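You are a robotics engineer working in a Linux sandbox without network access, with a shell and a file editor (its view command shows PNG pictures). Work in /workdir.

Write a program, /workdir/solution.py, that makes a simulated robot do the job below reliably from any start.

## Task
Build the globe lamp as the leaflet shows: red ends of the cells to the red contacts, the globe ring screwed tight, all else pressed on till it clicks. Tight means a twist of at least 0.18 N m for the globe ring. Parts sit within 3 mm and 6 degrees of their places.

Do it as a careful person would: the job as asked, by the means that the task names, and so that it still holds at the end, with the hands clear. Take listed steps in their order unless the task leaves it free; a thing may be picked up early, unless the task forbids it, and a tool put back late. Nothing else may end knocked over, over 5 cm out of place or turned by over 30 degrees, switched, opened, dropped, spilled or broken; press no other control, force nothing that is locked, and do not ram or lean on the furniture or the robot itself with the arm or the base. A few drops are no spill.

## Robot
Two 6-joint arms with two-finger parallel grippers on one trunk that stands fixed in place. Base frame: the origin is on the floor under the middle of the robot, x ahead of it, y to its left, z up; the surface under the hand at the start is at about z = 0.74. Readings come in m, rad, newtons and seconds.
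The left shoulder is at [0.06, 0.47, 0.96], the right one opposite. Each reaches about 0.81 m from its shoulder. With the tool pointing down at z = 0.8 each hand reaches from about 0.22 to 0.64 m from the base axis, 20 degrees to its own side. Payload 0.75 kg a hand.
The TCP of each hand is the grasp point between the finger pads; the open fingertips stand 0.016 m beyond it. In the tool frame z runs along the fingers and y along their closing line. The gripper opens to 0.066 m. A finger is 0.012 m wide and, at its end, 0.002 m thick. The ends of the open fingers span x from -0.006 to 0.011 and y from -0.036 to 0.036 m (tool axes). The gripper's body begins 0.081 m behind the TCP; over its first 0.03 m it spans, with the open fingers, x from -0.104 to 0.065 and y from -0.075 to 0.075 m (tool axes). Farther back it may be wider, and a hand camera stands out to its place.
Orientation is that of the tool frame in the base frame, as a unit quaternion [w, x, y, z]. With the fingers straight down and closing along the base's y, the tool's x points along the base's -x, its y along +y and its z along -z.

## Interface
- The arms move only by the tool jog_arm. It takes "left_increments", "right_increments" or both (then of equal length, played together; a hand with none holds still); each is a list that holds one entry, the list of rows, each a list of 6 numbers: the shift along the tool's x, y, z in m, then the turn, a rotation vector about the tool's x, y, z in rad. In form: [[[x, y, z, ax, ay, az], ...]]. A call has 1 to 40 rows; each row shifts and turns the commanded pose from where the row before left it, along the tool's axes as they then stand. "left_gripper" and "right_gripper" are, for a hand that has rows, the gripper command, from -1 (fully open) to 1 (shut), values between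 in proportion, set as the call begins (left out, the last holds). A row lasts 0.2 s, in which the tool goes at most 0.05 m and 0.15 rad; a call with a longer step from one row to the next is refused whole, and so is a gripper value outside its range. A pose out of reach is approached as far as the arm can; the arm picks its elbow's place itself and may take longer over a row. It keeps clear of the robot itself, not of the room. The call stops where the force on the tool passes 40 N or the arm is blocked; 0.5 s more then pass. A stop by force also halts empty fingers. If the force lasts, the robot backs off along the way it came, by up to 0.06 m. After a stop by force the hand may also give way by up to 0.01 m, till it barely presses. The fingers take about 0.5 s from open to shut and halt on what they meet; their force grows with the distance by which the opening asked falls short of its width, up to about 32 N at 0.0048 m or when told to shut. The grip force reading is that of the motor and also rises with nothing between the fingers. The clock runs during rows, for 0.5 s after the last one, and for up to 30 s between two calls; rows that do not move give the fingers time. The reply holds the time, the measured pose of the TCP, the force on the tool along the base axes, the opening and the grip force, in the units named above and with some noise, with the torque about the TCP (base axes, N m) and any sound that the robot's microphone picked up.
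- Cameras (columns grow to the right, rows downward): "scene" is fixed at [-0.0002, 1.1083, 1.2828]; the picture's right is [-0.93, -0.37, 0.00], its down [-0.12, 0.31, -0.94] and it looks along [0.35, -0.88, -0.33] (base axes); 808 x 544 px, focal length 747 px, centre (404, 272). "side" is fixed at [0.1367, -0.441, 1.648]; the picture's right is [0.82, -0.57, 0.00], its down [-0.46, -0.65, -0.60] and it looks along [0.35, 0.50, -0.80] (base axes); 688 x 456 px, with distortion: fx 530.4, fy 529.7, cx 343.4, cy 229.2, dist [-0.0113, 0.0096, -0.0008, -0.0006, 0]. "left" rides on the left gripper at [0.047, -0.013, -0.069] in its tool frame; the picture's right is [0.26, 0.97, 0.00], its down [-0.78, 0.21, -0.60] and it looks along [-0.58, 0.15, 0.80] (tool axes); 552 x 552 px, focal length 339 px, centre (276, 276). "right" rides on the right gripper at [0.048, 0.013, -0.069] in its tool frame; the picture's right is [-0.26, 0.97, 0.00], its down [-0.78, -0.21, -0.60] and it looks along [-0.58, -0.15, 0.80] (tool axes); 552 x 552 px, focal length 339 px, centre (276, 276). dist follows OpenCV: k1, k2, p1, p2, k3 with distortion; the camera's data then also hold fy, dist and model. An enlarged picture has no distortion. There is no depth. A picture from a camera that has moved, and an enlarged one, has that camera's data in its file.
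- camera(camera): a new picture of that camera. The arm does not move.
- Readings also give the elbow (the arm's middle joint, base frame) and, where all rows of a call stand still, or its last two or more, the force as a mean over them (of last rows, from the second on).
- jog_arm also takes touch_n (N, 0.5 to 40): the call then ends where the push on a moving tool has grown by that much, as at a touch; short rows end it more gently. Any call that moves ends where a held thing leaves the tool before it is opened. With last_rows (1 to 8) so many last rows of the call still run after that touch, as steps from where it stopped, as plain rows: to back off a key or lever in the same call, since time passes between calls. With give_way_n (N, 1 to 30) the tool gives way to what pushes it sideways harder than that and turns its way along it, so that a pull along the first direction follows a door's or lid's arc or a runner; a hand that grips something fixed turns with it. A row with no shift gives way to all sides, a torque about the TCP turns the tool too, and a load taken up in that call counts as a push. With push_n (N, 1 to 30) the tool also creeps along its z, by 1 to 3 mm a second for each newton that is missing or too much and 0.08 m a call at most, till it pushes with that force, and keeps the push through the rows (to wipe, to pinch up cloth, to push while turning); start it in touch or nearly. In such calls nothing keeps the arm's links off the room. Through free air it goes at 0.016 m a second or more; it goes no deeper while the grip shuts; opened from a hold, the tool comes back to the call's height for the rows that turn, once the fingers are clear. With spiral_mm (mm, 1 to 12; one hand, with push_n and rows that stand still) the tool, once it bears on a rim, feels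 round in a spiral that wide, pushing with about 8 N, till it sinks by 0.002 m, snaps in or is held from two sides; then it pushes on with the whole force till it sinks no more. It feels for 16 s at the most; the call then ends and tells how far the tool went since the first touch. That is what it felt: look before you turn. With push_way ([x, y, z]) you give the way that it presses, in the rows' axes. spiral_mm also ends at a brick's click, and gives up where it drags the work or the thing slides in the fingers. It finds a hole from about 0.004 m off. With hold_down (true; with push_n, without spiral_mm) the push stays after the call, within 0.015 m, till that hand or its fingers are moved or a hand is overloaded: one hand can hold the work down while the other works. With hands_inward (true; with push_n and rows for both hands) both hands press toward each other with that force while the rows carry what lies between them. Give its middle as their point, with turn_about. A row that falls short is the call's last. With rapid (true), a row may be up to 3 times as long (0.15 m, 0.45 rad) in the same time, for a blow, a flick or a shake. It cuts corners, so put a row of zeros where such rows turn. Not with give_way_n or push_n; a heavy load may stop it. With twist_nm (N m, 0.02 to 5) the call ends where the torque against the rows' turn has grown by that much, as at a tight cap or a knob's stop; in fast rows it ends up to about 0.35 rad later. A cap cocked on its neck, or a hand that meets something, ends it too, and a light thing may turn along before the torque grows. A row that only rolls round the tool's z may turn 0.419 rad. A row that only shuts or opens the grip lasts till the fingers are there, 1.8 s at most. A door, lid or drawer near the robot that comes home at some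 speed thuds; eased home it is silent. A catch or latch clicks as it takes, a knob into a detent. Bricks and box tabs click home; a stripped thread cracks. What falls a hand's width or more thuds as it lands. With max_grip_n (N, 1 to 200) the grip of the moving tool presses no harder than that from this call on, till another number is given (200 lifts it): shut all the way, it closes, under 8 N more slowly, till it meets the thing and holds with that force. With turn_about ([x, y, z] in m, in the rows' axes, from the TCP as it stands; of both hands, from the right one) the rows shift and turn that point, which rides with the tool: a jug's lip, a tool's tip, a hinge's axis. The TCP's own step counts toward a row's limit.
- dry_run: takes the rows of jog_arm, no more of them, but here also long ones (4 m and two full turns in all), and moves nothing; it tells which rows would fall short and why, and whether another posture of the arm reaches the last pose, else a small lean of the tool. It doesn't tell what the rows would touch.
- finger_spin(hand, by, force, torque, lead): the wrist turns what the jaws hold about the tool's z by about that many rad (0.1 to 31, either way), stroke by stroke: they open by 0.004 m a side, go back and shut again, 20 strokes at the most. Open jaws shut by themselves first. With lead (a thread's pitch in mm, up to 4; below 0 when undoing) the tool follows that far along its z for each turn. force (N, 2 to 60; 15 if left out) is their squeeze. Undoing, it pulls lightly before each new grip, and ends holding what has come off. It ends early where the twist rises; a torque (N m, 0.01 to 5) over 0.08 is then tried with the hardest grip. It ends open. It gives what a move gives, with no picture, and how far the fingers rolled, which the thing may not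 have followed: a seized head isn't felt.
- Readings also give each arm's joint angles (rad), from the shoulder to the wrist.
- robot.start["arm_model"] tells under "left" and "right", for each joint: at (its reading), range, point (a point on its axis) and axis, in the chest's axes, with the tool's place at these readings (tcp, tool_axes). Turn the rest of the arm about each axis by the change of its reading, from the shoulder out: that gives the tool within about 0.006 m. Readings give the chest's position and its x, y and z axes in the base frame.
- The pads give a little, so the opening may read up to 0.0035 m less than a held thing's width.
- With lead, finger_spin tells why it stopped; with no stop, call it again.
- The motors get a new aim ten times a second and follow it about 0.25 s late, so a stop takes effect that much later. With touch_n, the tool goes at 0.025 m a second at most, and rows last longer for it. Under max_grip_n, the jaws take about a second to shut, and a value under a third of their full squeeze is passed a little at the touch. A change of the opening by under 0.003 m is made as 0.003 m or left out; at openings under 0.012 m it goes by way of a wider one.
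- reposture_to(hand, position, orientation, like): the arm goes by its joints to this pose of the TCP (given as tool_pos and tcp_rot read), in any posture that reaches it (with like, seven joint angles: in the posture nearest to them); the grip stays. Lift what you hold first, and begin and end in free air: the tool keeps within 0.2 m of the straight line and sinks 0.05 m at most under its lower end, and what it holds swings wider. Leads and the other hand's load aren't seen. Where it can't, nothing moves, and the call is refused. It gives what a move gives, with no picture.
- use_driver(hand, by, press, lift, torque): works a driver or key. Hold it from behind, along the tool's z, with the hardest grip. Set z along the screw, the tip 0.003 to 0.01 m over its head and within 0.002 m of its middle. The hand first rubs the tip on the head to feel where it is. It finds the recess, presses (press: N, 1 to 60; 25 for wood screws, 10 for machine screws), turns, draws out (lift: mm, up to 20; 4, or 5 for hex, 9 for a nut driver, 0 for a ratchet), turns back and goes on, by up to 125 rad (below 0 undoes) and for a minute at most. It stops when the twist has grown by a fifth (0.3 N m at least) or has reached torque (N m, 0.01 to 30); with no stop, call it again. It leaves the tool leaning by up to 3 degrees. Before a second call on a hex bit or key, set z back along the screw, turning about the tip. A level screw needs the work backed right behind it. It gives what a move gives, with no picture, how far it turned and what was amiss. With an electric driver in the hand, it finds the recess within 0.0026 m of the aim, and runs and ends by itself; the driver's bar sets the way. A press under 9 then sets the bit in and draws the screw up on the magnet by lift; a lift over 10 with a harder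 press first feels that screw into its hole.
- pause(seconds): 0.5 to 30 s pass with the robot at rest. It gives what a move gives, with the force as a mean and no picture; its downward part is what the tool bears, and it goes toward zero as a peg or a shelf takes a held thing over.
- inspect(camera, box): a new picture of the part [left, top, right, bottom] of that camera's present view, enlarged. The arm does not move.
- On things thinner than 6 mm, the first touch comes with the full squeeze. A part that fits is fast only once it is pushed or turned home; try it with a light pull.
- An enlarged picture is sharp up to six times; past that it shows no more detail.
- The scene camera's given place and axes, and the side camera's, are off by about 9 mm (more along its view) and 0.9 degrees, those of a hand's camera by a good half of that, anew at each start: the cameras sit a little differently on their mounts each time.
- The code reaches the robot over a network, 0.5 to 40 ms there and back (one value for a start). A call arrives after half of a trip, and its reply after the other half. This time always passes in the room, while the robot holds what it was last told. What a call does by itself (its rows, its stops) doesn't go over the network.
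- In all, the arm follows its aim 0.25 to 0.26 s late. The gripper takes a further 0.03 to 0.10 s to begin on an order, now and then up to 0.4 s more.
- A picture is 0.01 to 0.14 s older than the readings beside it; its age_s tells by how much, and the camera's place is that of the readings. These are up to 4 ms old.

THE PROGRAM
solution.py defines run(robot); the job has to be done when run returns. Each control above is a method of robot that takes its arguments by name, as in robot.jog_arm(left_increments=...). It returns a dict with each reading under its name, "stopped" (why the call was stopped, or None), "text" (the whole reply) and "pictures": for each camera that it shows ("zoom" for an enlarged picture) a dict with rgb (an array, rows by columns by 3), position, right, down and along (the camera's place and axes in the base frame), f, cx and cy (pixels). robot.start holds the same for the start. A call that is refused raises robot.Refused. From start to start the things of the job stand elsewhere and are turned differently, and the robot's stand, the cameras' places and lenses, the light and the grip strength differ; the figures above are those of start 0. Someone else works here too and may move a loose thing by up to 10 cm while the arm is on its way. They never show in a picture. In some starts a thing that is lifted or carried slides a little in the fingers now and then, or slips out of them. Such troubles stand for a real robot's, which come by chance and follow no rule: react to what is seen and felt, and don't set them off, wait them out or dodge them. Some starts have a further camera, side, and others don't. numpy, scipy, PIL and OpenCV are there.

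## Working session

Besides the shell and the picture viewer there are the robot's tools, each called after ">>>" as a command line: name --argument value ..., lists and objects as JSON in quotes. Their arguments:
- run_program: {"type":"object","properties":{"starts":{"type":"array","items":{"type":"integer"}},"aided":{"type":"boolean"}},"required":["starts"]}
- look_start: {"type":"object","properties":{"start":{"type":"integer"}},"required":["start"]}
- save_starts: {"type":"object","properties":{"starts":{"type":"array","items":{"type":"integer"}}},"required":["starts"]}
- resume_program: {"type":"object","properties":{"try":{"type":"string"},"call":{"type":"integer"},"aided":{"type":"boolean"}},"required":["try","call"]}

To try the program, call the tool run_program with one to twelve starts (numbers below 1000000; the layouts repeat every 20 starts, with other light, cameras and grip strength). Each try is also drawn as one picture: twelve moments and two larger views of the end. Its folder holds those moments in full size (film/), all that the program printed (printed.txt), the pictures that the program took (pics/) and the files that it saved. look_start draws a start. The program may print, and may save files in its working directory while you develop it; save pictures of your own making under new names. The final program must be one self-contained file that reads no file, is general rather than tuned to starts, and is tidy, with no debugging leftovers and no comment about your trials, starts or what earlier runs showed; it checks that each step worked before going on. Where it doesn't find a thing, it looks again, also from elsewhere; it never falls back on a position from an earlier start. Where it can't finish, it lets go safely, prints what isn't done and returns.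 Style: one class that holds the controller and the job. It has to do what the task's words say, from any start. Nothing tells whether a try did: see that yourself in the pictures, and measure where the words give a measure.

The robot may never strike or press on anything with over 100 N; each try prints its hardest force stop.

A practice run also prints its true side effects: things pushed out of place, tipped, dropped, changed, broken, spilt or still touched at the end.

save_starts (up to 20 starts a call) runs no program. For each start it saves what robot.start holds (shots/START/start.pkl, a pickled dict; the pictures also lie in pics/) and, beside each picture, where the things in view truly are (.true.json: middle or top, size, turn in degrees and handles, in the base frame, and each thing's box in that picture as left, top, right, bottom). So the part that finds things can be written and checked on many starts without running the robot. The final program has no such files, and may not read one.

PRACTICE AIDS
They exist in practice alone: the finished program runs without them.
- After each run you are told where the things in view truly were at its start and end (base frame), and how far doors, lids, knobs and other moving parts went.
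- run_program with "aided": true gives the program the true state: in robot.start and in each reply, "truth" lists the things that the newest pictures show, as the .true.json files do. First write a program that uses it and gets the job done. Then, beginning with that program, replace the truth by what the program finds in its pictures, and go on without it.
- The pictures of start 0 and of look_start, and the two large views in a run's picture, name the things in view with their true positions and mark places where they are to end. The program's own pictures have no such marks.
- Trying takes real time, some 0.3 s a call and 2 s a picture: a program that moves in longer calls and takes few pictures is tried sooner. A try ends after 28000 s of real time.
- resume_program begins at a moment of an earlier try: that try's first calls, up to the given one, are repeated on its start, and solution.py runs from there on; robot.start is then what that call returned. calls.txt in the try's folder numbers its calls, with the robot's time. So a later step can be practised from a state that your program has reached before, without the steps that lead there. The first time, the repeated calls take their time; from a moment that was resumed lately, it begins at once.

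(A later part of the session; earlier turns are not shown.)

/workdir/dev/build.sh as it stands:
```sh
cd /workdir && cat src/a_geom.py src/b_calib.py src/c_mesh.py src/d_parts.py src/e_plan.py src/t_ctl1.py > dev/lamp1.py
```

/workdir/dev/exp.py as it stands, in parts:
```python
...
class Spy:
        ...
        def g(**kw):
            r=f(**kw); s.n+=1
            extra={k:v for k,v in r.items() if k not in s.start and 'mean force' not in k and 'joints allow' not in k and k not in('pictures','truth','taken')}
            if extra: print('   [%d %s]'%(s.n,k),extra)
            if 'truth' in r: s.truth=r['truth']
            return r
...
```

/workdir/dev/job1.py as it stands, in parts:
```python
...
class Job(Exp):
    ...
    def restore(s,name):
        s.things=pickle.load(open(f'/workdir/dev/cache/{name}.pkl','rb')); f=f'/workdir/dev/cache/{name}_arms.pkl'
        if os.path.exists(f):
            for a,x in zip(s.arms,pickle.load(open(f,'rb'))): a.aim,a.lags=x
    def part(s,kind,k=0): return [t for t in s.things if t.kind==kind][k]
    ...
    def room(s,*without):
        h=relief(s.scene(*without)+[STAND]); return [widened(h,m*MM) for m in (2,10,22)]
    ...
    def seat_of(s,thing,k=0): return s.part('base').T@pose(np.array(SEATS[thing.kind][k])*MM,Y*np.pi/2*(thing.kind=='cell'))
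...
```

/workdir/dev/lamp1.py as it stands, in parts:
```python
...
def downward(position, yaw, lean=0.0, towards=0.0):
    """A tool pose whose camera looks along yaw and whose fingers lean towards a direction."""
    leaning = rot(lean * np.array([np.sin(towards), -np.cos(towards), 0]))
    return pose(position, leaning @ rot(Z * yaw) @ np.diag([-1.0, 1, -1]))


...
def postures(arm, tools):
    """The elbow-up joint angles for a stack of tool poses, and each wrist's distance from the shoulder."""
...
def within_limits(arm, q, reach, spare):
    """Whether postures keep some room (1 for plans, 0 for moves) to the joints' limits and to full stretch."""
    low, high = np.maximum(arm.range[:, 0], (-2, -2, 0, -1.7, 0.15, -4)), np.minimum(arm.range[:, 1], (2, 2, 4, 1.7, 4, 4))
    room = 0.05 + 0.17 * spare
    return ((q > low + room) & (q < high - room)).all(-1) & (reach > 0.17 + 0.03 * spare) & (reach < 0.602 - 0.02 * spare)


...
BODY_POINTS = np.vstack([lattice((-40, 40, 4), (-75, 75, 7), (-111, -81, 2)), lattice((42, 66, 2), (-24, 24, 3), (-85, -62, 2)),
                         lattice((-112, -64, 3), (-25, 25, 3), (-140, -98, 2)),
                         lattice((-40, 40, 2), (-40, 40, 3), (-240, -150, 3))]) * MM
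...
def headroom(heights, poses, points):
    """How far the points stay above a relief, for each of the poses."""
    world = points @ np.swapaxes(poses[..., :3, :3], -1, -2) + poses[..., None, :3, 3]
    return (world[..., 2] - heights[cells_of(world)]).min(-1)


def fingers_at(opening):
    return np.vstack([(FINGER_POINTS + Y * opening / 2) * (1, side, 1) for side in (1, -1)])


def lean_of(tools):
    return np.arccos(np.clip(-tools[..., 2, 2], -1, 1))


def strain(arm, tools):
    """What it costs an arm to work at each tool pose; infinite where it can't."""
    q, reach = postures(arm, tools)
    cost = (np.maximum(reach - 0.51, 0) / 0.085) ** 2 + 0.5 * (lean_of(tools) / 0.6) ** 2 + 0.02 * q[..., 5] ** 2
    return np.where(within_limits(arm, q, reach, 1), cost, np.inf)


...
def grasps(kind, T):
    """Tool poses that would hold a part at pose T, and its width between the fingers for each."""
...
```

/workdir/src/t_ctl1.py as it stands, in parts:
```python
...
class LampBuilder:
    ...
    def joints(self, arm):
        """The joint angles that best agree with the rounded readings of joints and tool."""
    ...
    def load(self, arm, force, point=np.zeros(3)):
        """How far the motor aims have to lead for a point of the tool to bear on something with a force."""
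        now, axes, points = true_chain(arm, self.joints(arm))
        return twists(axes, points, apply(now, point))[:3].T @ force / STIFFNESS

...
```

```bash
cd /workdir && cat src/t_ctl1.py dev/exp.py dev/job1.py
```

```text
SURVEY = [(0.27, 0.50, 1.00, 0, 0, 0), (0.40, 0.42, 0.95, 70, 15, -90), (0.46, 0.42, 0.91, -100, 20, 60),
          (0.50, 0.32, 0.98, -10, 5, 180), (0.28, 0.30, 0.90, 20, 18, 160), (0.45, 0.22, 0.89, -140, 25, -20),
          (0.27, 0.15, 1.02, 0, 8, 150), (0.46, 0.12, 0.97, 0, 8, -60), (0.36, 0.08, 0.89, 60, 22, -110),
          (0.29, 0.00, 0.95, -50, 0, 0), (0.49, 0.02, 0.90, -110, 33, -45), (0.36, 0.03, 0.90, -10, 15, 10)]
STILL = [0.0] * 6
LAGS = np.array([(-3, -26, -8, -4, -3, -3), (1.5, 10, 4, 0, 2, 3)]) * 0.001
STIFFNESS = np.array([43, 265, 227, 10.4, 37, 10.4])
LEAST_MOVE = np.array([0.6, 1.5, 1.5, 1.5, 1.5, 4]) * 0.001


class Failed(Exception):
    pass


class LampBuilder:
    def __init__(self, robot):
        self.robot = robot
        self.reply = robot.start
        self.arms = [self.new_arm("left", 1), self.new_arm("right", -1)]

    def new_arm(self, name, side):
        start = self.robot.start
        model, picture = start["arm_model"][name], start["pictures"][name]
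        chest = pose(start["chest position"], np.transpose(start["chest axes"]))
        arm = SimpleNamespace(name=name, side=side, at=np.take(model["at"], JOINTS),
                              range=np.take(model["range"], JOINTS, 0), errors=np.zeros(len(ERROR_SPREAD)),
                              axes=unit(np.take(model["axis"], JOINTS, 0)) @ chest[:3, :3].T,
                              points=apply(chest, np.take(model["point"], JOINTS, 0)),
                              tool_at=chest @ pose(model["tcp"], np.transpose(model["tool_axes"])), lags=LAGS.copy())
        arm.shoulder = arm.points[1]
        arm.hand_length = np.linalg.norm(arm.tool_at[:3, 3] - arm.points[4])
        arm.mount = inv(arm.tool_at) @ self.read_camera(picture)
        arm.aim = arm.at.copy()
        return arm

    @staticmethod
    def read_camera(picture):
        return pose(picture["position"], np.transpose([picture[k] for k in ("right", "down", "along")]))

    def joints(self, arm):
        """The joint angles that best agree with the rounded readings of joints and tool."""
        q = np.take(self.reply[arm.name + "_joint angles"], JOINTS)
        w, x, y, z = self.reply[arm.name + "_tcp_rot"]
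        read = pose(self.reply[arm.name + "_tool_pos"], Rotation.from_quat([x, y, z, w]).as_matrix())
        T, axes, points = chain(arm, q)
        weight = np.repeat([4.0, 0.5], 3)
        J = twists(axes, points, T[:3, 3]) * weight[:, None]
        return q + np.linalg.solve(J.T @ J + np.eye(6), J.T @ (gap(read, T) * weight))

    def tool(self, arm):
        return true_chain(arm, self.joints(arm))[0]

    def opening(self, arm):
        return self.reply[arm.name + "_opening"]

    def look(self, arm, box=None):
        if box is None:
            picture = self.robot.camera(camera=arm.name)["pictures"][arm.name]
        else:
            picture = self.robot.inspect(camera=arm.name, box=box)["pictures"]["zoom"]
        q = solve_joints(arm, self.read_camera(picture) @ inv(arm.mount), self.joints(arm), chain)
        f = picture["f"]
        return SimpleNamespace(rgb=np.array(picture["rgb"]), arm=arm, q=q, C=camera_model(arm, q)[0],
                               K=np.array([[f, 0, picture["cx"] - 0.5], [0, f, picture["cy"] - 0.5], [0, 0, 1]]),
                               opening=self.opening(arm))

    def send(self, arm, aims, **options):
        """Sends motor aims as rows of tool increments."""
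        way = [arm.aim]
        for aim in aims:
            step = gap(chain(arm, aim)[0], chain(arm, way[-1])[0])
            count = int(max(np.linalg.norm(step[:3]) / 0.046, np.linalg.norm(step[3:]) / 0.14)) + 1
            way += list(np.linspace(way[-1], aim, count + 1)[1:])
        poses = [chain(arm, q)[0] for q in way]
        steps = [inv(a) @ b for a, b in zip(poses, poses[1:])]
        rows = [np.r_[step[:3, 3], rotvec(step)].tolist() for step in steps]
        for first in range(0, len(rows), 40):
            self.reply = self.robot.jog_arm(**{arm.name + "_increments": [rows[first:first + 40]]}, **options)
            arm.aim = way[min(first + 40, len(rows))]
            if self.reply["stopped"]:
                print("STOP", self.reply["stopped"])
                break

    def follow(self, arm, path, free=True, **options):
        """Takes the joints along a path, leading each by the lag at which friction lets it go.
        Where the hand ends in free air, it learns those lags."""
        q = self.joints(arm)
        lag, aims, way, turned = arm.aim - q, [], np.zeros(6), q
        for point in path:
            moving = np.abs(point - q) > LEAST_MOVE
            turned = np.where(moving & (np.sign(point - q) != way), q, turned)
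            way = np.where(moving, np.sign(point - q), way)
            edge = np.where(way > 0, arm.lags[1], arm.lags[0])
            if aims:
                lag = np.where(moving, edge, lag)
            else:
                lag = np.where(moving & ((edge - lag) * way > 0), edge, lag)
                aims.append(q + lag - moving * way * LEAST_MOVE)
            q = np.where(moving, point, q)
            aims.append(q + lag)
        self.send(arm, aims, **options)
        after = self.joints(arm)
        for j in np.flatnonzero(way * free):
            side = int(way[j] > 0)
            surprise = arm.aim[j] - after[j] - arm.lags[side, j]
            stuck = (after - turned)[j] / (q - turned)[j] < 0.3
            common = surprise - np.clip(surprise, -0.004, 0.004)
            arm.lags[:, j] += 0.8 * common * (not stuck)
            arm.lags[side, j] += 0.8 * surprise if stuck else 0.35 * (surprise - common)
        middle, half = arm.lags.mean(0), np.diff(LAGS, axis=0)[0] / 2
        arm.lags = middle + np.outer((-1, 1), np.clip(np.diff(arm.lags, axis=0)[0] / 2, 0.4 * half, 1.5 * half + 0.003))

    def glide(self, arm, T, step=0.035, **options):
        """Moves the tool along a straight line, easing in and out."""
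        q, goal = self.joints(arm), joints_for(arm, T)
        if goal is None:
            raise Failed("a pose is out of reach")
        start = self.tool(arm)
        count = max(np.linalg.norm(gap(T, start)[:3]) / step, np.abs(goal - q).max() / (3.5 * step))
        path = []
        for t in np.linspace(0, 1, int(1.3 * count) + 3)[1:]:
            t = 0.6 * t * t * (3 - 2 * t) + 0.4 * t
            guess = q + t * (goal - q)
            between = pose(start[:3, 3] + t * (T - start)[:3, 3], true_chain(arm, guess)[0][:3, :3])
            point = solve_joints(arm, between, guess)
            path.append(guess if point is None else point)
        self.follow(arm, path, **options)

    def settle(self, arm, T, point=np.zeros(3), within=(0.5, 0.5, 1.5, 15, 15, 15), tries=8):
        """Nudges the joints till a point of the tool is within so many mm and mrad of where T puts it."""
        within = np.array(within) * 0.001
        for k in range(tries + 1):
            q = self.joints(arm)
            now, axes, points = true_chain(arm, q)
            miss = gap(T @ pose(point), now @ pose(point)) / within
            if np.abs(miss).max() < 1 or k == tries:
                return k, miss * within * 1000
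            J = twists(axes, points, apply(now, point)) / within[:, None]
            used, step = np.zeros(6, bool), np.zeros(6)
            while np.abs(miss - J @ step).max() > 0.45 and not used.all():
                rest = miss - J @ step
                gain = (J.T @ rest) ** 2 / (J ** 2).sum(0) * ~used * (1, 0.5, 0.7, 1, 1, 1)
                used[gain.argmax()] = True
                step[used] = np.linalg.lstsq(J[:, used], miss, rcond=None)[0]
            self.follow(arm, [q + step])

    def grip(self, arm, opening, force=200, rows=1):
        self.send(arm, [arm.aim] * rows, max_grip_n=force, **{arm.name + "_gripper": float(np.clip(1 - opening / 0.033, -1, 1))})

    def load(self, arm, force, point=np.zeros(3)):
        """How far the motor aims have to lead for a point of the tool to bear on something with a force."""
        now, axes, points = true_chain(arm, self.joints(arm))
        return twists(axes, points, apply(now, point))[:3].T @ force / STIFFNESS

    def park(self, arm):
        self.glide(arm, downward((0.27, 0.5 * arm.side, 1.0), 0), 0.04)

    def survey(self):
        views = []
        for arm in self.arms:
            self.park(arm)
        for arm in self.arms:
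            for x, y, z, yaw, lean, towards in SURVEY:
                yaw, lean, towards = np.radians([yaw * arm.side, lean, towards * arm.side])
                T = downward((x, y * arm.side, z), yaw, lean, towards)
                if joints_for(arm, T) is not None:
                    self.glide(arm, T, 0.045)
                    views.append(self.look(arm))
            self.park(arm)
        return views
from lamp1 import *
import lamp1 as L, pickle, os, time, vis
np.set_printoptions(precision=1,suppress=True,linewidth=200)
NAMES={'lamp base':'base','lamp cell':'cell','cell cover':'cover','light stick':'stick','lamp globe':'globe','globe ring':'ring','lamp hat':'hat'}
class Spy:
    def __init__(s,robot): s.r=robot; s.start=robot.start; s.Refused=robot.Refused; s.n=0; s.last=None
    def __getattr__(s,k):
        f=getattr(s.r,k)
        def g(**kw):
            r=f(**kw); s.n+=1
            extra={k:v for k,v in r.items() if k not in s.start and 'mean force' not in k and 'joints allow' not in k and k not in('pictures','truth','taken')}
            if extra: print('   [%d %s]'%(s.n,k),extra)
            if 'truth' in r: s.truth=r['truth']
            return r
        return g
class Exp(LampBuilder):
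    def __init__(s,robot,start):
        super().__init__(Spy(robot)); s.log=[]; s.k=0
        f=f'/workdir/dev/cache/cal{start}.pkl'
        if not os.path.exists(f):
            v=s.survey(); pickle.dump(dict(views=v,extra=(s.arms,robot.start.get('truth'))),open(f'/workdir/dev/cache/survey{start}.pkl','wb'))
            print('miss',calibrate(s.arms,v))
            pickle.dump([(a.errors,table_colour([x for x in v if x.arm is a])) for a in s.arms],open(f,'wb'))
        for a,(e,c) in zip(s.arms,pickle.load(open(f,'rb'))): a.errors,a.table_colour=e,c
    def send(s,arm,aims,**o):
        super().send(arm,aims,**o)
        s.log.append((arm.name,arm.aim,s.joints(arm),s.reply[arm.name+'_ft_force'],s.reply[arm.name+'_ft_torque']))
    def save(s,name='log.pkl'): pickle.dump((s.arms,s.log),open(name,'wb'))
    def truth(s,name,k=0):
        t=[t for t in s.robot.start['truth'] if NAMES.get(t['name'])==name][k]
        T=flat(*t['centre'][:2],np.radians(t['yaw']))
        return T@pose((0,0,0.017),Y*np.pi/2) if name=='cell' else T
    def shot(s,view,scene,tag=''):
        s.k+=1; cv2.imwrite('o%02d%s.jpg'%(s.k,tag),vis.overlay(L,view,scene)[:,:,::-1])
    def state(s,a,tag=''):
        print(tag,'tool',s.tool(a)[:3,3]*1000-(0,0,740),'lag',(a.aim-s.joints(a))*1000,'F',s.reply[a.name+'_ft_force'],'open %.1f'%(s.opening(a)*1000),s.reply[a.name+'_gripper_force'])
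    def see(s,a,box=None): return prepare(s.look(a,box))
    def best(s,a,Ts):
        c=[(abs(q[5]),k) for k,T in enumerate(Ts) for q in [joints_for(a,T)] if q is not None]
        return min(c)[1]
    def over(s,a,T,h=0.16):
        now=s.tool(a); top=max(TABLE+h,T[2,3])
        if now[2,3]<top-0.005: s.glide(a,raised(now,top-now[2,3]),0.025)
        s.glide(a,raised(T,top-T[2,3])); 
        if top>T[2,3]+0.002: s.glide(a,T,0.025)
    def press(s,a,T,forces,point=np.zeros(3),tag='press'):
        q=s.joints(a); goal=solve_joints(a,T,q); base=goal+np.where(np.abs(goal-q)>LEAST_MOVE,np.where(goal>q,a.lags[1],a.lags[0]),a.aim-q)
        for F in forces:
            aim=base+s.load(a,-Z*F,point); s.send(a,np.linspace(a.aim,aim,4)[1:]); s.state(a,f'{tag} {F} miss {gap(s.tool(a)@pose(point),T@pose(point))*1000}')
            if 'sound' in s.reply['text'] or 'click' in s.reply['text']: print([l for l in s.reply['text'].split('\n') if 'sound' in l or 'click' in l]); break
    def relax(s,a):
        s.send(a,np.linspace(a.aim,s.joints(a)+a.lags.mean(0),3)[1:])
DOWN=np.diag([-1.0,1,-1,1])
def above(z,yaw=0): return pose((0,0,z*MM),Z*yaw)@DOWN@pose((-3.6*MM,0,0))
from exp import *
SEATS={"cell":[(38,17,36),(38,-17,36)],"cover":[(38,0,24)],"stick":[(-50,0,30)],"globe":[(-50,0,37.1)],"ring":[(-50,0,32.9)],"hat":[(-50,0,110)]}
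FITS={"cell":(25,15,30,30),"cover":(32,22,35,2),"stick":(25,6,65,24),"globe":(50,6.5,35,24),"ring":(95,73.5,30,24),"hat":(22,12,30,2)}
ON_TABLE=free_to([6,6,0.3],[0.1,0.1,5])
class Job(Exp):
    def __init__(s,robot,start):
        resumed=robot.start['clock']>0
        now=robot.start
        if resumed: robot=SimpleNamespace(start={**pickle.load(open(f'/workdir/shots/{start%20}/start.pkl','rb')),**({})},Refused=robot.Refused,**{k:getattr(robot,k) for k in('jog_arm','camera','inspect','pause','finger_spin','dry_run')})
        super().__init__(robot,start); s.views=[]; s.heard=[]
        s.reply=now
        if resumed:
            for a in s.arms: a.aim=s.joints(a)+a.lags.mean(0)
        else:
            s.things=[]
            for t in now['truth']:
                k=NAMES.get(t['name']); T=flat(*t['centre'][:2],np.radians(t['yaw']))
                if k=='cell': T=T@pose((0,0,0.017),Y*np.pi/2)
                if k: s.things.append(SimpleNamespace(kind=k,mesh=SHAPES[k],T=T))
                elif t['name']=='lamp leaflet': s.things.append(SimpleNamespace(kind='leaflet',T=T,mesh=shape(*[block((0,-97+12*i+(194-12*i)/2,10.5*(i+1)),(420,194-12*i,21*(i+1)),WHITE) for i in range(13)])))
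                else: s.things.append(SimpleNamespace(kind=t['name'],T=T,mesh=shape(block((0,0,t['size'][2]*500),np.array(t['size'])*1000,PALE_WOOD))))
    def checkpoint(s,name):
        pickle.dump(s.things,open(f'/workdir/dev/cache/{name}.pkl','wb')); pickle.dump([(a.aim,a.lags) for a in s.arms],open(f'/workdir/dev/cache/{name}_arms.pkl','wb')); s.reply=s.robot.pause(seconds=0.5); print('CHECKPOINT',name,'call',s.robot.n)
    def restore(s,name):
        s.things=pickle.load(open(f'/workdir/dev/cache/{name}.pkl','rb')); f=f'/workdir/dev/cache/{name}_arms.pkl'
        if os.path.exists(f):
            for a,x in zip(s.arms,pickle.load(open(f,'rb'))): a.aim,a.lags=x
    def part(s,kind,k=0): return [t for t in s.things if t.kind==kind][k]
    def send(s,arm,aims,**o):
        super().send(arm,aims,**o)
        if s.reply.get('heard'): s.heard.append(s.reply['heard'])
    def see(s,a,box=None):
        v=s.look(a,box); s.views.append(SimpleNamespace(**vars(v))); return prepare(v)
    def dump(s): pickle.dump(s.views,open('views.pkl','wb'))
    def scene(s,*without): return [(t.mesh,t.T) for t in s.things if not any(t is w for w in without)]
    def near(s,thing): return [(t.mesh,t.T) for t in s.things if t is not thing and t.kind in SHAPES and np.linalg.norm(t.T[:3,3]-thing.T[:3,3])<0.13]
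    def room(s,*without):
        h=relief(s.scene(*without)+[STAND]); return [widened(h,m*MM) for m in (2,10,22)]
    def costs(s,arm,tools,openings,room,own=None):
        cost=strain(arm,tools)
        for o in np.unique(openings):
            w=np.isfinite(cost)&(openings==o); f=[headroom(r,tools[w],fingers_at(o)) for r in room[:2]]; b=[headroom(r,tools[w],BODY_POINTS) for r in room[1:]]
            if own is not None: b[0]=np.minimum(b[0],headroom(own,tools[w],BODY_POINTS))
            cost[w]+=np.where((f[0]<1*MM)|(b[0]<6*MM),np.inf,0.3*(f[1]<1*MM)+0.3*(b[1]<15*MM))
        return cost
    def picks(s,thing,T,room):
        tools,widths=grasps(thing.kind,T); own=widened(relief([(thing.mesh,T)]),4*MM)
        return [(arm,inv(T)@tools[ok],widths[ok],cost[ok]) for arm in s.arms for cost in [s.costs(arm,tools,np.minimum(widths+16*MM,FULL_OPENING),room,own)] for ok in [np.isfinite(cost)]]
    def plan(s,picks,goals,room,lean=np.pi,extra=0):
        best=SimpleNamespace(cost=np.inf)
        for arm,G,widths,cost in picks:
            tools=goals[:,None]@G; total=strain(arm,tools)+cost+np.where(lean_of(tools)>lean,np.inf,0)+np.reshape(extra,(-1,1))
            order=np.argsort(total,None)[:300]; i,j=np.unravel_index(order[np.isfinite(total.flat[order])],total.shape)
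            if len(i):
                exact=s.costs(arm,tools[i,j],np.minimum(widths[j]+8*MM,FULL_OPENING),room)+total[i,j]-strain(arm,tools[i,j]); k=exact.argmin()
                if exact[k]<best.cost: best=SimpleNamespace(cost=exact[k],arm=arm,grasp=G[j[k]],width=widths[j[k]],goal=goals[i[k]])
        if best.cost<np.inf: print('plan',best.arm.name,'cost %.2f'%best.cost,'lean at goal %.0f'%np.degrees(lean_of(best.goal@best.grasp)))
        return best
    def line(s,arm,q,T,step):
        goal=joints_for(arm,T)
        if goal is None: raise Failed('a pose is out of reach')
        start=true_chain(arm,q)[0]; count=max(np.linalg.norm(gap(T,start)[:3])/step,np.abs(goal-q).max()/(3.5*step)); path=[]
        for t in np.linspace(0,1,int(1.3*count)+3)[1:]:
            t=0.6*t*t*(3-2*t)+0.4*t; guess=q+t*(goal-q)
            point=solve_joints(arm,pose(start[:3,3]+t*(T-start)[:3,3],true_chain(arm,guess)[0][:3,:3]),guess)
            path.append(guess if point is None else point)
        return path
    def travel(s,arm,T,thing=None,step=0.035):
        for other in s.arms:
            if other is not arm and abs(s.tool(other)[1,3]-0.5*other.side)+abs(s.tool(other)[2,3]-1)>0.03: s.cross(other,downward((0.27,0.5*other.side,1.0),0))
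        s.cross(arm,T,thing,step)
    def cross(s,arm,T,thing=None,step=0.035):
        q,now=s.joints(arm),s.tool(arm); points=np.vstack([fingers_at(s.opening(arm)),BODY_POINTS])
        if thing: points=np.vstack([points,apply(inv(thing.grasp),thing.mesh.points)])
        way=np.array([true_chain(arm,p)[0] for p in [q]+s.line(arm,q,T,0.015)])
        top=(way[:,2,3]-headroom(s.room(thing)[1],way,points)).max()+15*MM
        path=[q]
        for stop in (raised(now,max(top-now[2,3],0)),raised(T,max(top-T[2,3],0)),T):
            if np.abs(gap(stop,true_chain(arm,path[-1])[0])).max()>0.002: path+=s.line(arm,path[-1],stop,step)
        s.follow(arm,path[1:] or path)
    def pick(s,plan,thing):
        arm=plan.arm; s.grip(arm,min(plan.width+16*MM,FULL_OPENING)); tool=thing.T@plan.grasp
        top=apply(thing.T,thing.mesh.points)[:,2].max(); up=top+35*MM-tool[2,3]
        s.travel(arm,raised(tool,up))
        for search in (6,2):
            v=s.see(arm); thing.T,q=fit([v],thing.mesh,thing.T,free_to([6,6,0.5],[1,1,5]) if lying(thing.T) else ON_TABLE,s.near(thing)+fingers_of(v),search*MM); print(thing.kind,'%.2f'%q,thing.T[:3,3]*1000,'lean %.0f'%np.degrees(lean_of(tool))); s.shot(v,[(thing.mesh,thing.T)],thing.kind)
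            s.glide(arm,raised(thing.T@plan.grasp,(up-15*MM)*(search>2)),0.012)
        print(s.settle(arm,thing.T@plan.grasp,PAD,within=(1,1,1.5,20,20,20),tries=4))
        s.grip(arm,0); s.state(arm,'shut'); thing.grasp=inv(thing.T)@s.tool(arm)
        shift=apply(inv(thing.grasp),np.array(HOLDS[thing.kind][0])*MM)[1]; thing.grasp=thing.grasp@pose(Y*shift)
        s.held(arm,thing,'on table')
        s.glide(arm,raised(s.tool(arm),0.03),0.012); s.state(arm,'lifted'); s.held(arm,thing,'lifted')
    def held(s,arm,thing,tag,v=None):
        v=v or s.see(arm); tool=true_chain(arm,v.q)[0]; T0=tool@inv(thing.grasp)
        T,q=fit([v],thing.mesh,T0,free_to([2,0.3,2],[1,5,1],tool[:3,:3]),fingers_of(v),3*MM)
        d=gap(inv(tool)@T,inv(tool)@T0); print('   held',tag,'%.2f'%q,d[:3]*1000,np.degrees(d[3:])); s.shot(v,[(thing.mesh,T)],tag); thing.T=T; thing.grasp=inv(T)@tool; return v
    def release(s,arm,width):
        s.relax(arm); s.grip(arm,min(width+8*MM,FULL_OPENING))
    def set_down(s,plan,thing):
        arm=plan.arm; s.travel(arm,raised(plan.goal@thing.grasp,0.02),thing,0.025); s.held(arm,thing,'over spot')
        s.glide(arm,raised(plan.goal@thing.grasp,-1*MM),0.005,free=False); s.state(arm,'down'); thing.T=plan.goal; s.release(arm,plan.width)
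        s.glide(arm,raised(s.tool(arm),apply(thing.T,thing.mesh.points)[:,2].max()+35*MM-s.tool(arm)[2,3]),0.015)
        v=s.see(arm); thing.T,q=fit([v],thing.mesh,thing.T,free_to([6,6,0.5],[1,1,5]) if lying(thing.T) else ON_TABLE,fingers_of(v)); print('set down %.2f'%q,gap(thing.T,plan.goal)*1000); s.shot(v,[(thing.mesh,thing.T)],'down')
    def seat_of(s,thing,k=0): return s.part('base').T@pose(np.array(SEATS[thing.kind][k])*MM,Y*np.pi/2*(thing.kind=='cell'))
    def seat_plan(s,thing,k=0):
        room=s.room(thing); _,_,lean,n=FITS[thing.kind]
        return s.plan(s.picks(thing,thing.T,room),s.seat_of(thing,k)@spins(n),room,np.radians(lean))
    def rebase(s,v,thing,search):
        base=s.part('base'); T,q=fit([v],base.mesh,base.T,ON_TABLE,s.near(base)+fingers_of(v),search*MM); D=T@inv(base.T); print('   base %.2f'%q,gap(T,base.T)*1000)
        for t in s.things:
            if t is base or getattr(t,'seated',False): t.T=D@t.T
        s.shot(v,[(base.mesh,base.T),(thing.mesh,thing.T)],'base')
    def align(s,plan,thing,k=0):
        arm=plan.arm; base=s.part('base'); local=inv(base.T)@plan.goal; hover,gate=np.array(FITS[thing.kind][:2])*MM
        target=lambda h: raised(base.T@local@thing.grasp,h)
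        s.travel(arm,target(hover),thing,0.025); s.rebase(s.held(arm,thing,'hover'),thing,6)
        s.settle(arm,target(hover),inv(thing.grasp)[:3,3],within=(1.5,1.5,3,20,20,20),tries=2)
        s.glide(arm,target(gate+2*MM),0.008); s.rebase(s.held(arm,thing,'gate'),thing,2)
        print('   settle',s.settle(arm,target(gate+1*MM),inv(thing.grasp)[:3,3]))
        return target
    def push(s,arm,T,forces,point=np.zeros(3)):
        q=s.joints(arm); goal=solve_joints(arm,T,q); base=goal+np.where(np.abs(goal-q)>LEAST_MOVE,np.where(goal>q,arm.lags[1],arm.lags[0]),arm.aim-q); n=len(s.heard)
        for F in forces:
            s.send(arm,np.linspace(arm.aim,base+s.load(arm,-Z*F,point),4)[1:]); print('   push',F,gap(s.tool(arm)@pose(point),T@pose(point))*1000,s.reply[arm.name+'_ft_force'])
            if len(s.heard)>n: return True
    def spots(s,thing):
        T=thing.T; rest=flat(0,0)@(pose((0,0,REST[thing.kind][0]*MM),Y*np.radians(REST[thing.kind][1])) if lying(T) else np.eye(4))
        rest=rest@pose(turn=Z*np.arctan2(T[2,1],-T[2,0])*lying(T))
        x,y,yaw=lattice((0.26,0.635,16),(-0.45,0.45,37),(0,2*np.pi*11/12,12)).T
        P=np.tile(np.eye(4),(len(x),1,1)); P[:,:3,:3]=Rotation.from_euler('z',yaw).as_matrix(); P[:,0,3],P[:,1,3]=x,y; P=P@rest
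        free=cv2.distanceTransform((relief(s.scene(thing)+[STAND])<TABLE+MM).astype(np.uint8),cv2.DIST_L2,5)*GRID_STEP
        lo,hi=thing.mesh.points.min(0),thing.mesh.points.max(0); box=lattice(*[(a,b,int((b-a)/0.03)+2) for a,b in zip(lo,hi)])
        clear=free[cells_of(box@np.swapaxes(P[:,:3,:3],1,2)+P[:,None,:3,3])].min(1); ok=clear>0.016
        return P[ok],(np.maximum(0.06-clear[ok],0)/0.05)**2
    def route(s,thing,seats,lean):
        t0=time.time(); room=s.room(thing); picks=s.picks(thing,thing.T,room); best=s.plan(picks,seats,room,lean); best.final=True
        if best.cost<1.5: return best
        P,crowd=s.spots(thing); bare=[np.full(GRID_SHAPE,TABLE,np.float32)]*3
        tools,widths=grasps(thing.kind,P[0]); pickn=np.random.default_rng(0).permutation(len(tools))[:120]; tools,widths=tools[pickn],widths[pickn]
        ok=(headroom(bare[0],tools,fingers_at(0.035))>1.5*MM)&(headroom(bare[0],tools,BODY_POINTS)>7*MM); G,widths=inv(P[0])@tools[ok],widths[ok]
        S=np.hstack([strain(a,P[:,None]@G) for a in s.arms])
        ends=(seats[:,None]@G).reshape(-1,4,4); op=np.tile(np.minimum(widths+8*MM,FULL_OPENING),len(seats))
        W=np.hstack([np.where(lean_of(ends)>lean,np.inf,s.costs(a,ends,op,room)).reshape(len(seats),-1).min(0) for a in s.arms])
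        for _ in range(2):
            V=(S+W).min(1)+crowd+1.5; W=np.minimum(W,(S+V[:,None]).min(0))
        keep=np.argsort(V)[:1500]; picks=[(a,G_[k],w[k],c[k]) for a,G_,w,c in picks for k in [np.argsort(c)[:120]]]
        relay=s.plan(picks,P[keep],room,np.pi,V[keep]); relay.final=False; print('route time',time.time()-t0)
        return best if best.cost<=relay.cost else relay
    def fetch(s,thing,k=0):
        for _ in range(4):
            _,_,lean,n=FITS[thing.kind]; p=s.route(thing,s.seat_of(thing,k)@spins(n),np.radians(lean)); s.pick(p,thing)
            if p.final: return p
            print('relay to',p.goal[:3,3]); s.set_down(p,thing)
REST={'cell':(9.05,90),'stick':(16.2,100.6),'globe':(24.7,92.8)}
```

View /workdir/start0/pics/000_side.png

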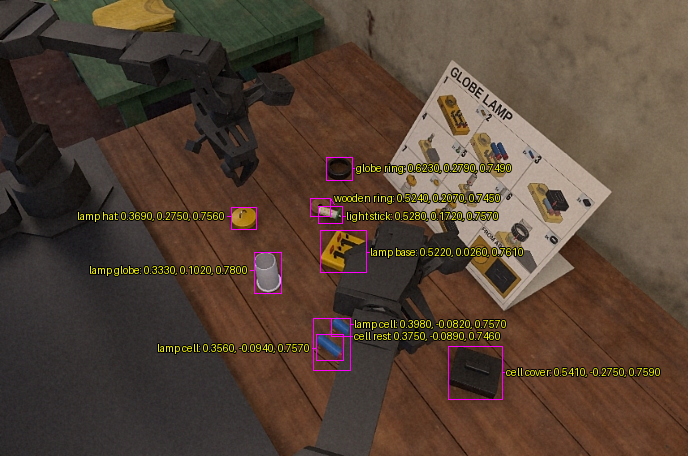

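```bash
cd /workdir && cat dev/om.py dev/vis.py dev/lay.py dev/mont.py; ls runs; ls runs/015_start7; cat runs/012_start7/calls.txt | tail -30; python3 -c "
import pickle
s=pickle.load(open('shots/0/start.pkl','rb'))
print(s.keys()); print(s['text'][:3000])
import json
print(json.dumps(json.load(open('shots/0/pics/'+[f for f in __import__('os').listdir('shots/0/pics') if f.endswith('scene.true.json')][0])),indent=0)[:3000])
"
```

```text
import sys,glob,cv2
from mont import mont
fs=sorted(glob.glob(f'/workdir/runs/{sys.argv[1]}*/o*.jpg'))
if len(sys.argv)>4: fs=[fs[int(i)] for i in sys.argv[4].split(',')]
mont([cv2.imread(f)[:,:,::-1] for f in fs],'a.jpg',int(sys.argv[2]),int(sys.argv[3]),[f.split('/')[-1] for f in fs])
import cv2,numpy as np
def overlay(L,view,scene,scale=1,gamma=0.75,col=(0,255,0),wire=False):
    im=np.clip(255*(view.rgb/255.)**gamma,0,255).astype(np.uint8)
    if scale!=1: im=cv2.resize(im,None,fx=scale,fy=scale,interpolation=cv2.INTER_CUBIC)
    for k,(m,T) in enumerate(scene):
        p,n,s=L.outline(view,m,T,scene[:k]+scene[k+1:],500)
        for x in (L.project(view,L.apply(T,p))[0]+0.5)*scale-0.5:
            cv2.circle(im,tuple(np.round(x*16).astype(int)),10,col,-1,cv2.LINE_AA,4)
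    return im
def crop(L,view,im,mesh,T,scale=1,pad=15):
    px=(L.project(view,L.apply(T,mesh.points))[0])*scale
    a=np.maximum(px.min(0)-pad,0).astype(int);b=np.maximum((px.max(0)+pad).astype(int),a+5)
    o=im[a[1]:b[1],a[0]:b[0]]
    return o if o.size else im
import json,glob,numpy as np,cv2
def things(s):
    out={}
    for f in sorted(glob.glob(f'/workdir/shots/{s}/pics/*.true.json')):
        for t in json.load(open(f))['things']: out[(t['name'],tuple(t['centre']))]=t
    return list(out.values())
if __name__=='__main__':
    ims=[]
    for s in range(20):
        im=np.full((300,480,3),235,np.uint8); P=lambda x,y:(int(240-y*420),int(330-x*420+20))
        for sy in(1,-1):
            for r,c in((0.57,(150,200,150)),(0.68,(200,200,150))): cv2.circle(im,P(0.06,sy*0.47),int(r*420),c,1)
        cv2.line(im,P(0.195,1),P(0.195,-1),(0,0,0))
        for t in things(s):
            c=np.array(t['centre'][:2]);a=np.radians(t['yaw']);R=np.array([[np.cos(a),-np.sin(a)],[np.sin(a),np.cos(a)]])
            col={'lamp base':(0,180,230),'lamp cell':(200,80,0),'cell cover':(0,0,0),'light stick':(0,160,0),'lamp globe':(200,0,200),'globe ring':(60,60,60),'lamp hat':(0,180,230),'wooden ring':(60,100,160),'cell rest':(60,100,160)}.get(t['name'],(0,0,255))
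            if t['name'] in('lamp globe','globe ring','lamp hat','wooden ring','light stick'): cv2.circle(im,P(*c),int(t['size'][0]*210),col,2)
            else: cv2.polylines(im,[np.array([P(*(c+R@(np.array(k)*t['size'][:2]/2))) for k in((1,1),(1,-1),(-1,-1),(-1,1))])],True,col,2)
            if t['name']=='lamp base': cv2.circle(im,P(*(c+R@[-0.05,0])),10,col,2)
        cv2.putText(im,str(s),(5,25),0,0.8,(0,0,0),2); ims.append(im)
    cv2.imwrite('a.png',np.vstack([np.hstack(ims[i:i+4]) for i in range(0,20,4)]))
import cv2,numpy as np
def mont(ims,path,n=4,size=440,labels=None):
    out=[]
    for k,im in enumerate(ims):
        s=size/max(im.shape[:2]); im=cv2.resize(im,None,fx=s,fy=s,interpolation=cv2.INTER_AREA if s<1 else cv2.INTER_CUBIC)
        o=np.zeros((size,size,3),np.uint8); o[:im.shape[0],:im.shape[1]]=im[:size,:size,::-1]
        cv2.putText(o,str(labels[k] if labels else k),(4,18),0,0.55,(0,255,0),2); out.append(o)
    while len(out)%n: out.append(out[0]*0)
    cv2.imwrite(path,np.vstack([np.hstack(out[i:i+n]) for i in range(0,len(out),n)]),[1,90])
002_start11
003_start11
004_start11
004_start16
005_start7
006_start3
007_start3
008_start3
009_start15
010_start7
011_start7
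012_start7
013_start7
014_start7
015_start7
calls.txt
film
film.png
o01globe.jpg
o02globe.jpg
o03on table.jpg
o04lifted.jpg
o05hover.jpg
o06base.jpg
o07gate.jpg
o08base.jpg
o09pushed.jpg
o10pulled.jpg
o11base.jpg
o12pushed.jpg
o13.jpg
pics
printed.txt
solution.py
views.pkl
44 74.8 s jog_arm
45 74.8 s camera
46 76.4 s jog_arm
47 76.4 s camera
48 78.5 s jog_arm
49 79.4 s jog_arm
50 79.4 s camera
51 81.5 s jog_arm
52 81.5 s camera
53 89.0 s jog_arm
54 89.0 s camera
55 91.1 s jog_arm
56 92.6 s jog_arm
57 92.6 s camera
58 94.8 s jog_arm
59 95.8 s jog_arm
60 96.7 s jog_arm
61 97.6 s jog_arm
62 98.5 s jog_arm
63 99.4 s jog_arm
64 100.3 s jog_arm
65 101.8 s jog_arm
66 102.9 s jog_arm
67 104.0 s jog_arm
68 104.0 s camera
69 105.3 s jog_arm
70 106.3 s jog_arm
71 108.6 s jog_arm
72 108.6 s camera
73 109.7 s pause
dict_keys(['stopped', 'text', 'clock', 'left_tool_pos', 'left_tcp_rot', 'left_ft_force', 'left_ft_torque', 'left_opening', 'left_gripper_force', 'left_joint angles', 'left_elbow', 'right_tool_pos', 'right_tcp_rot', 'right_ft_force', 'right_ft_torque', 'right_opening', 'right_gripper_force', 'right_joint angles', 'right_elbow', 'chest position', 'chest axes', 'pictures', 'arm_model'])
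clock: 0.0
left_tool_pos: [0.3239, 0.1438, 1.0471]
left_tcp_rot: [-0.005, 0.0, 1.0, 0.006]
left_ft_force: [0.9, 0.4, 0.4]
left_ft_torque: [0.05, -0.01, 0.04]
left_opening: 0.0659
left_gripper_force: 0.0
left_joint angles: [0.89, 0.216, 0.0, 1.333, 0.0, 1.607, 0.89]
left_elbow: [0.137, 0.375, 1.24]
right_tool_pos: [0.3667, -0.2004, 1.0051]
right_tcp_rot: [-0.005, 0.0, 1.0, -0.005]
right_ft_force: [-0.5, 0.1, 0.4]
right_ft_torque: [0.0, -0.01, -0.02]
right_opening: 0.0659
right_gripper_force: 0.0
right_joint angles: [0.721, 0.185, 0.0, 1.517, 0.0, 1.454, 0.719]
right_elbow: [0.1449, -0.3949, 1.244]
chest position: [-0.0002, 0.0001, 0.96]
chest axes: [[1.0, 0.0, 0.0], [0.0, 1.0, 0.0], [0.0, 0.0, 1.0]]
{
"time_s": 0.0,
"things": [
{
"name": "lamp base",
"centre": [
0.522,
0.026,
0.761
],
"size": [
0.18,
0.084,
0.042
],
"yaw": 120.0,
"tilt": 0,
"foot_top_z": [
0.74,
0.782
],
"box": [
340,
292,
394,
350
]
},
{
"name": "lamp globe",
"centre": [
0.333,
0.102,
0.78
],
"size": [
0.049,
0.049,
0.08
],
"yaw": 28.0,
"tilt": 0,
"foot_top_z": [
0.74,
0.82
],
"box": [
436,
315,
467,
372
]
},
{
"name": "lamp cell",
"centre": [
0.356,
-0.094,
0.757
],
"size": [
0.065,
0.018,
0.018
],
"yaw": -74.0,
"tilt": 11,
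"foot_top_z": [
0.746,
0.768
],
"box": [
470,
300,
481,
322
]
},
{
"name": "lamp cell",
"centre": [
0.398,
-0.082,
0.757
],
"size": [
0.065,
0.018,
0.018
],
"yaw": -74.0,
"tilt": 11,
"foot_top_z": [
0.746,
0.768
],
"box": [
445,
299,
457,
321
]
},
{
"name": "cell cover",
"centre": [
0.541,
-0.275,
0.759
],
"size": [
0.081,
0.067,
0.039
],
"yaw": -54.0,
"tilt": 0,
"foot_top_z": [
0.74,
0.779
],
"box": [
399,
254,
438,
282
]
},
{
"name": "light stick",
"centre": [
0.528,
0.172,
0.757
],
"size": [
0.033,
0.033,
0.052
],
"yaw": -134.0,
"tilt": 87,
"foot_top_z": [
0.736,
0.779
],
"box": [
311,
339,
331,
364
]
},
{
"name": "globe ring",
"centre": [
0.623,
0.279,
0.749
],
"size": [
0.059,
0.059,
0.018
],
"yaw": 17.0,
"tilt": 0,
"foot_top_z": [
0.74,
0.758
],
"box": [
213,
362,
254,
390
]
},
{
"name": "lamp hat",
"centre": [
0.369,
0.275,
0.756
],
"size": [
0.054,
0.054,
0.033
],
"yaw": -161.0,
"tilt": 0,
"foot_top_z": [
0.74,
0.773
],
"box": [
368,
393,
407,
423
]
},
{
"name": "cell rest",
"centre": [
0.375,
-0.089,
0.746
],
"size": [
0.06,
0.084,
0.013
],
"yaw": -74.0,
"tilt": 0,
"foot_top_z": [
0.74,
0.753
],
"box": [
440,
306,
488,
326
]
},
{
"name": "wooden ring",
"centre": [
0.524,
0.207,
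0.745
],
"size": [
0.044,
0.044,
0.01
],
"yaw": -80.0,
"tilt": 0,
"foot_top_z": [
0.74,
0.75
],
"box": [
300,
361,
328,
379
]
}
]
}
```

```bash
cd /workdir && python3 - <<'E'
import re
p='src/t_ctl1.py'; s=open(p).read()
s=s.replace('''                print("STOP", self.reply["stopped"])
                break''','''                print("STOP", self.reply["stopped"], self.reply["text"][:600])
                arm.aim = self.joints(arm)
                break''')
open(p,'w').write(s)
E
sh dev/build.sh; cd dev; cat > t6.py <<'E'
from job1 import *
st=pickle.load(open('/workdir/shots/7/start.pkl','rb'))
class R: start=dict(st,clock=1); Refused=Exception; jog_arm=camera=inspect=pause=finger_spin=dry_run=None
b=Job(R,7); b.restore('s7stick'); base=b.part('base'); g=b.part('globe'); g.T=b.seat_of(g)
for t in b.things: print(t.kind,t.T[:3,3]*1000)
t=b.part('ring'); room=b.room(t)
picks=b.picks(t,t.T,room); print([(a.name,len(G)) for a,G,w,c in picks])
tools,widths=grasps('ring',t.T); a=b.arms[0]; st=strain(a,tools); print(np.isfinite(st).sum()); w=np.isfinite(st)
print(headroom(room[0],tools[w],fingers_at(0.066))*1000, headroom(room[1],tools[w],BODY_POINTS)*1000, np.degrees(lean_of(tools[w])))
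tools,widths=grasps('ring',b.seat_of(t)); st=strain(a,tools); w=np.isfinite(st)&(lean_of(tools)<0.3)
print(headroom(room[0],tools[w],fingers_at(0.066))*1000, headroom(room[1],tools[w],BODY_POINTS)*1000, np.degrees(lean_of(tools[w])))
E
python3 t6.py
```

```text
base [478.4 306.4 739.2]
globe [430.1 319.4 776.3]
cell [ 385. -163.  757.]
cell [ 428. -174.  757.]
cover [ 525. -156.  740.]
stick [431.1 319.5 769.3]
ring [626. 106. 740.]
hat [326. 210. 740.]
cell rest [ 405. -168.  740.]
wooden ring [477. 191. 740.]
[('left', 0), ('right', 0)]
0
[] [] []
[11.5 11.5 11.5 11.5 11.5 11.5 11.5 11.5 11.5 11.5 11.5 11.5 11.5 11.5 11.5 11.5 11.5 11.5 11.5 11.5 11.5 11.5 11.8 11.8 11.8 11.8 11.8 11.8 11.8 11.8 11.8 11.8 11.8 11.8 11.8 11.8 11.8 11.8 11.8
 11.8 11.8 11.8 11.8 11.8 12.1 12.1 12.1 12.1 12.1 12.1 12.1 12.1 12.1 12.1 12.1 12.1 12.1 12.1 12.1 12.1 12.1 12.1 12.1 12.1 12.1 12.1 11.8 11.8 11.8 11.8 11.8 11.8 11.8 11.8 11.8 11.8 11.8 11.8
 11.8 11.8 11.8 11.8 11.8 11.8 11.8 11.8 11.8 11.8 11.5 11.5 11.5 11.5 11.5 11.5 11.5 11.5 11.5 11.5 11.5 11.5 11.5 11.5 11.5 11.5 11.5 11.5 11.5 11.5 11.5] [ 5.2  5.2  5.2  5.2  5.2  5.2  5.2  5.2  5.2  5.2  5.2  5.2  5.2  5.2  5.2  5.2  5.2  5.2  5.3  5.2  5.2  5.2  1.8  1.8  1.8  1.8  1.8  1.8  1.8  1.8  1.8  1.8  1.8  1.8  1.8  1.8  1.8  1.8  1.8
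  1.8  1.8  1.8  1.8  1.8 15.8 15.8 15.8 15.8 15.8 15.8 15.8 15.8 15.8 15.8 15.8 15.8 15.8 15.8 15.8 15.8 15.8 15.8 15.8 15.8 15.8 15.8 13.9 13.9 13.9 13.9 13.9 13.9 13.9 13.9 13.9 13.9 13.9 13.9
 13.9 13.9 13.9 13.9 13.9 13.9 13.9 13.9 13.9 13.9 17.6 17.6 17.6 17.6 17.6 17.6 17.6 17.6 17.6 17.6 17.6 17.6 17.6 17.6 17.6 17.6 17.6 17.6 17.6 17.6 17.6] [16. 16. 16. 16. 16. 16. 16. 16. 16. 16. 16. 16. 16. 16. 16. 16. 16. 16. 16. 16. 16. 16.  8.  8.  8.  8.  8.  8.  8.  8.  8.  8.  8.  8.  8.  8.  8.  8.  8.  8.  8.  8.  8.  8.  0.  0.  0.  0.  0.
  0.  0.  0.  0.  0.  0.  0.  0.  0.  0.  0.  0.  0.  0.  0.  0.  0.  8.  8.  8.  8.  8.  8.  8.  8.  8.  8.  8.  8.  8.  8.  8.  8.  8.  8.  8.  8.  8.  8. 16. 16. 16. 16. 16. 16. 16. 16. 16. 16.
 16. 16. 16. 16. 16. 16. 16. 16. 16. 16. 16.]
```

```bash
cd /workdir/dev; cat >> t6.py <<'E'
print('hand',a.hand_length, a.range, a.errors[5:11])
np.set_printoptions(precision=3)
yaw=np.arctan2(0.106-0.47,0.626-0.06)
for lean in range(0,70,8):
  for fl in (0,np.pi):
    T=downward((0.626,0.106,0.76),yaw+fl,np.radians(lean),yaw); q,r=postures(a,T); print(lean,q,r,within_limits(a,q,r,1),within_limits(a,q,r,0))
E
python3 t6.py | tail -26
```

```text
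  0.  0.  0.  0.  0.  0.  0.  0.  0.  0.  0.  0.  0.  0.  0.  0.  0.  8.  8.  8.  8.  8.  8.  8.  8.  8.  8.  8.  8.  8.  8.  8.  8.  8.  8.  8.  8.  8.  8. 16. 16. 16. 16. 16. 16. 16. 16. 16. 16.
 16. 16. 16. 16. 16. 16. 16. 16. 16. 16. 16.]
hand 0.19972213197339947 [[-3.1  3.1]
 [-1.8  1.2]
 [ 0.   3.1]
 [-3.1  3.1]
 [-1.8  2.2]
 [-3.1  3.1]] [-0. -0.  0.  0. -0.  0.]
0 [ 0.59   1.376  0.185 -0.045  1.578 -0.016] 0.6729442888564022 False False
0 [ 0.59   1.376  0.185 -0.045  1.578 -3.157] 0.6729442888564022 False False
8 [ 0.59   1.379  0.185 -0.045  1.435 -0.016] 0.6451521079686982 False False
8 [ 0.59   1.379  0.185 -0.045  1.435 -3.157] 0.6451521079686982 False False
16 [ 0.59   1.389  0.185 -0.045  1.286 -0.016] 0.6179453291696312 False False
16 [ 0.59   1.389  0.185 -0.045  1.286 -3.157] 0.6179453291696312 False False
24 [ 0.59   1.19   0.617 -0.045  0.914 -0.016] 0.591969974044404 False False
24 [ 0.59   1.19   0.617 -0.045  0.914 -3.157] 0.5919699740444039 False False
32 [ 0.59   1.073  0.898 -0.045  0.609 -0.016] 0.567933986722653 False True
32 [ 0.59   1.073  0.898 -0.045  0.609 -3.157] 0.5679339867226529 False False
40 [ 0.59   1.015  1.078 -0.045  0.347 -0.016] 0.5465901212819414 False True
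40 [ 0.59   1.015  1.078 -0.045  0.347 -3.157] 0.5465901212819413 False False
48 [ 0.59   0.991  1.207 -0.045  0.104 -0.016] 0.5287028500708645 False False
48 [ 0.59   0.991  1.207 -0.045  0.104 -3.157] 0.5287028500708645 False False
56 [ 0.59   0.993  1.296 -3.186  0.141  3.126] 0.5149963216238668 False False
56 [ 0.59   0.993  1.296 -3.186  0.141 -0.016] 0.5149963216238669 False False
64 [ 0.59   1.017  1.35  -3.186  0.36   3.126] 0.5060856880600728 False False
64 [ 0.59   1.017  1.35  -3.186  0.36  -0.016] 0.5060856880600728 False False
```

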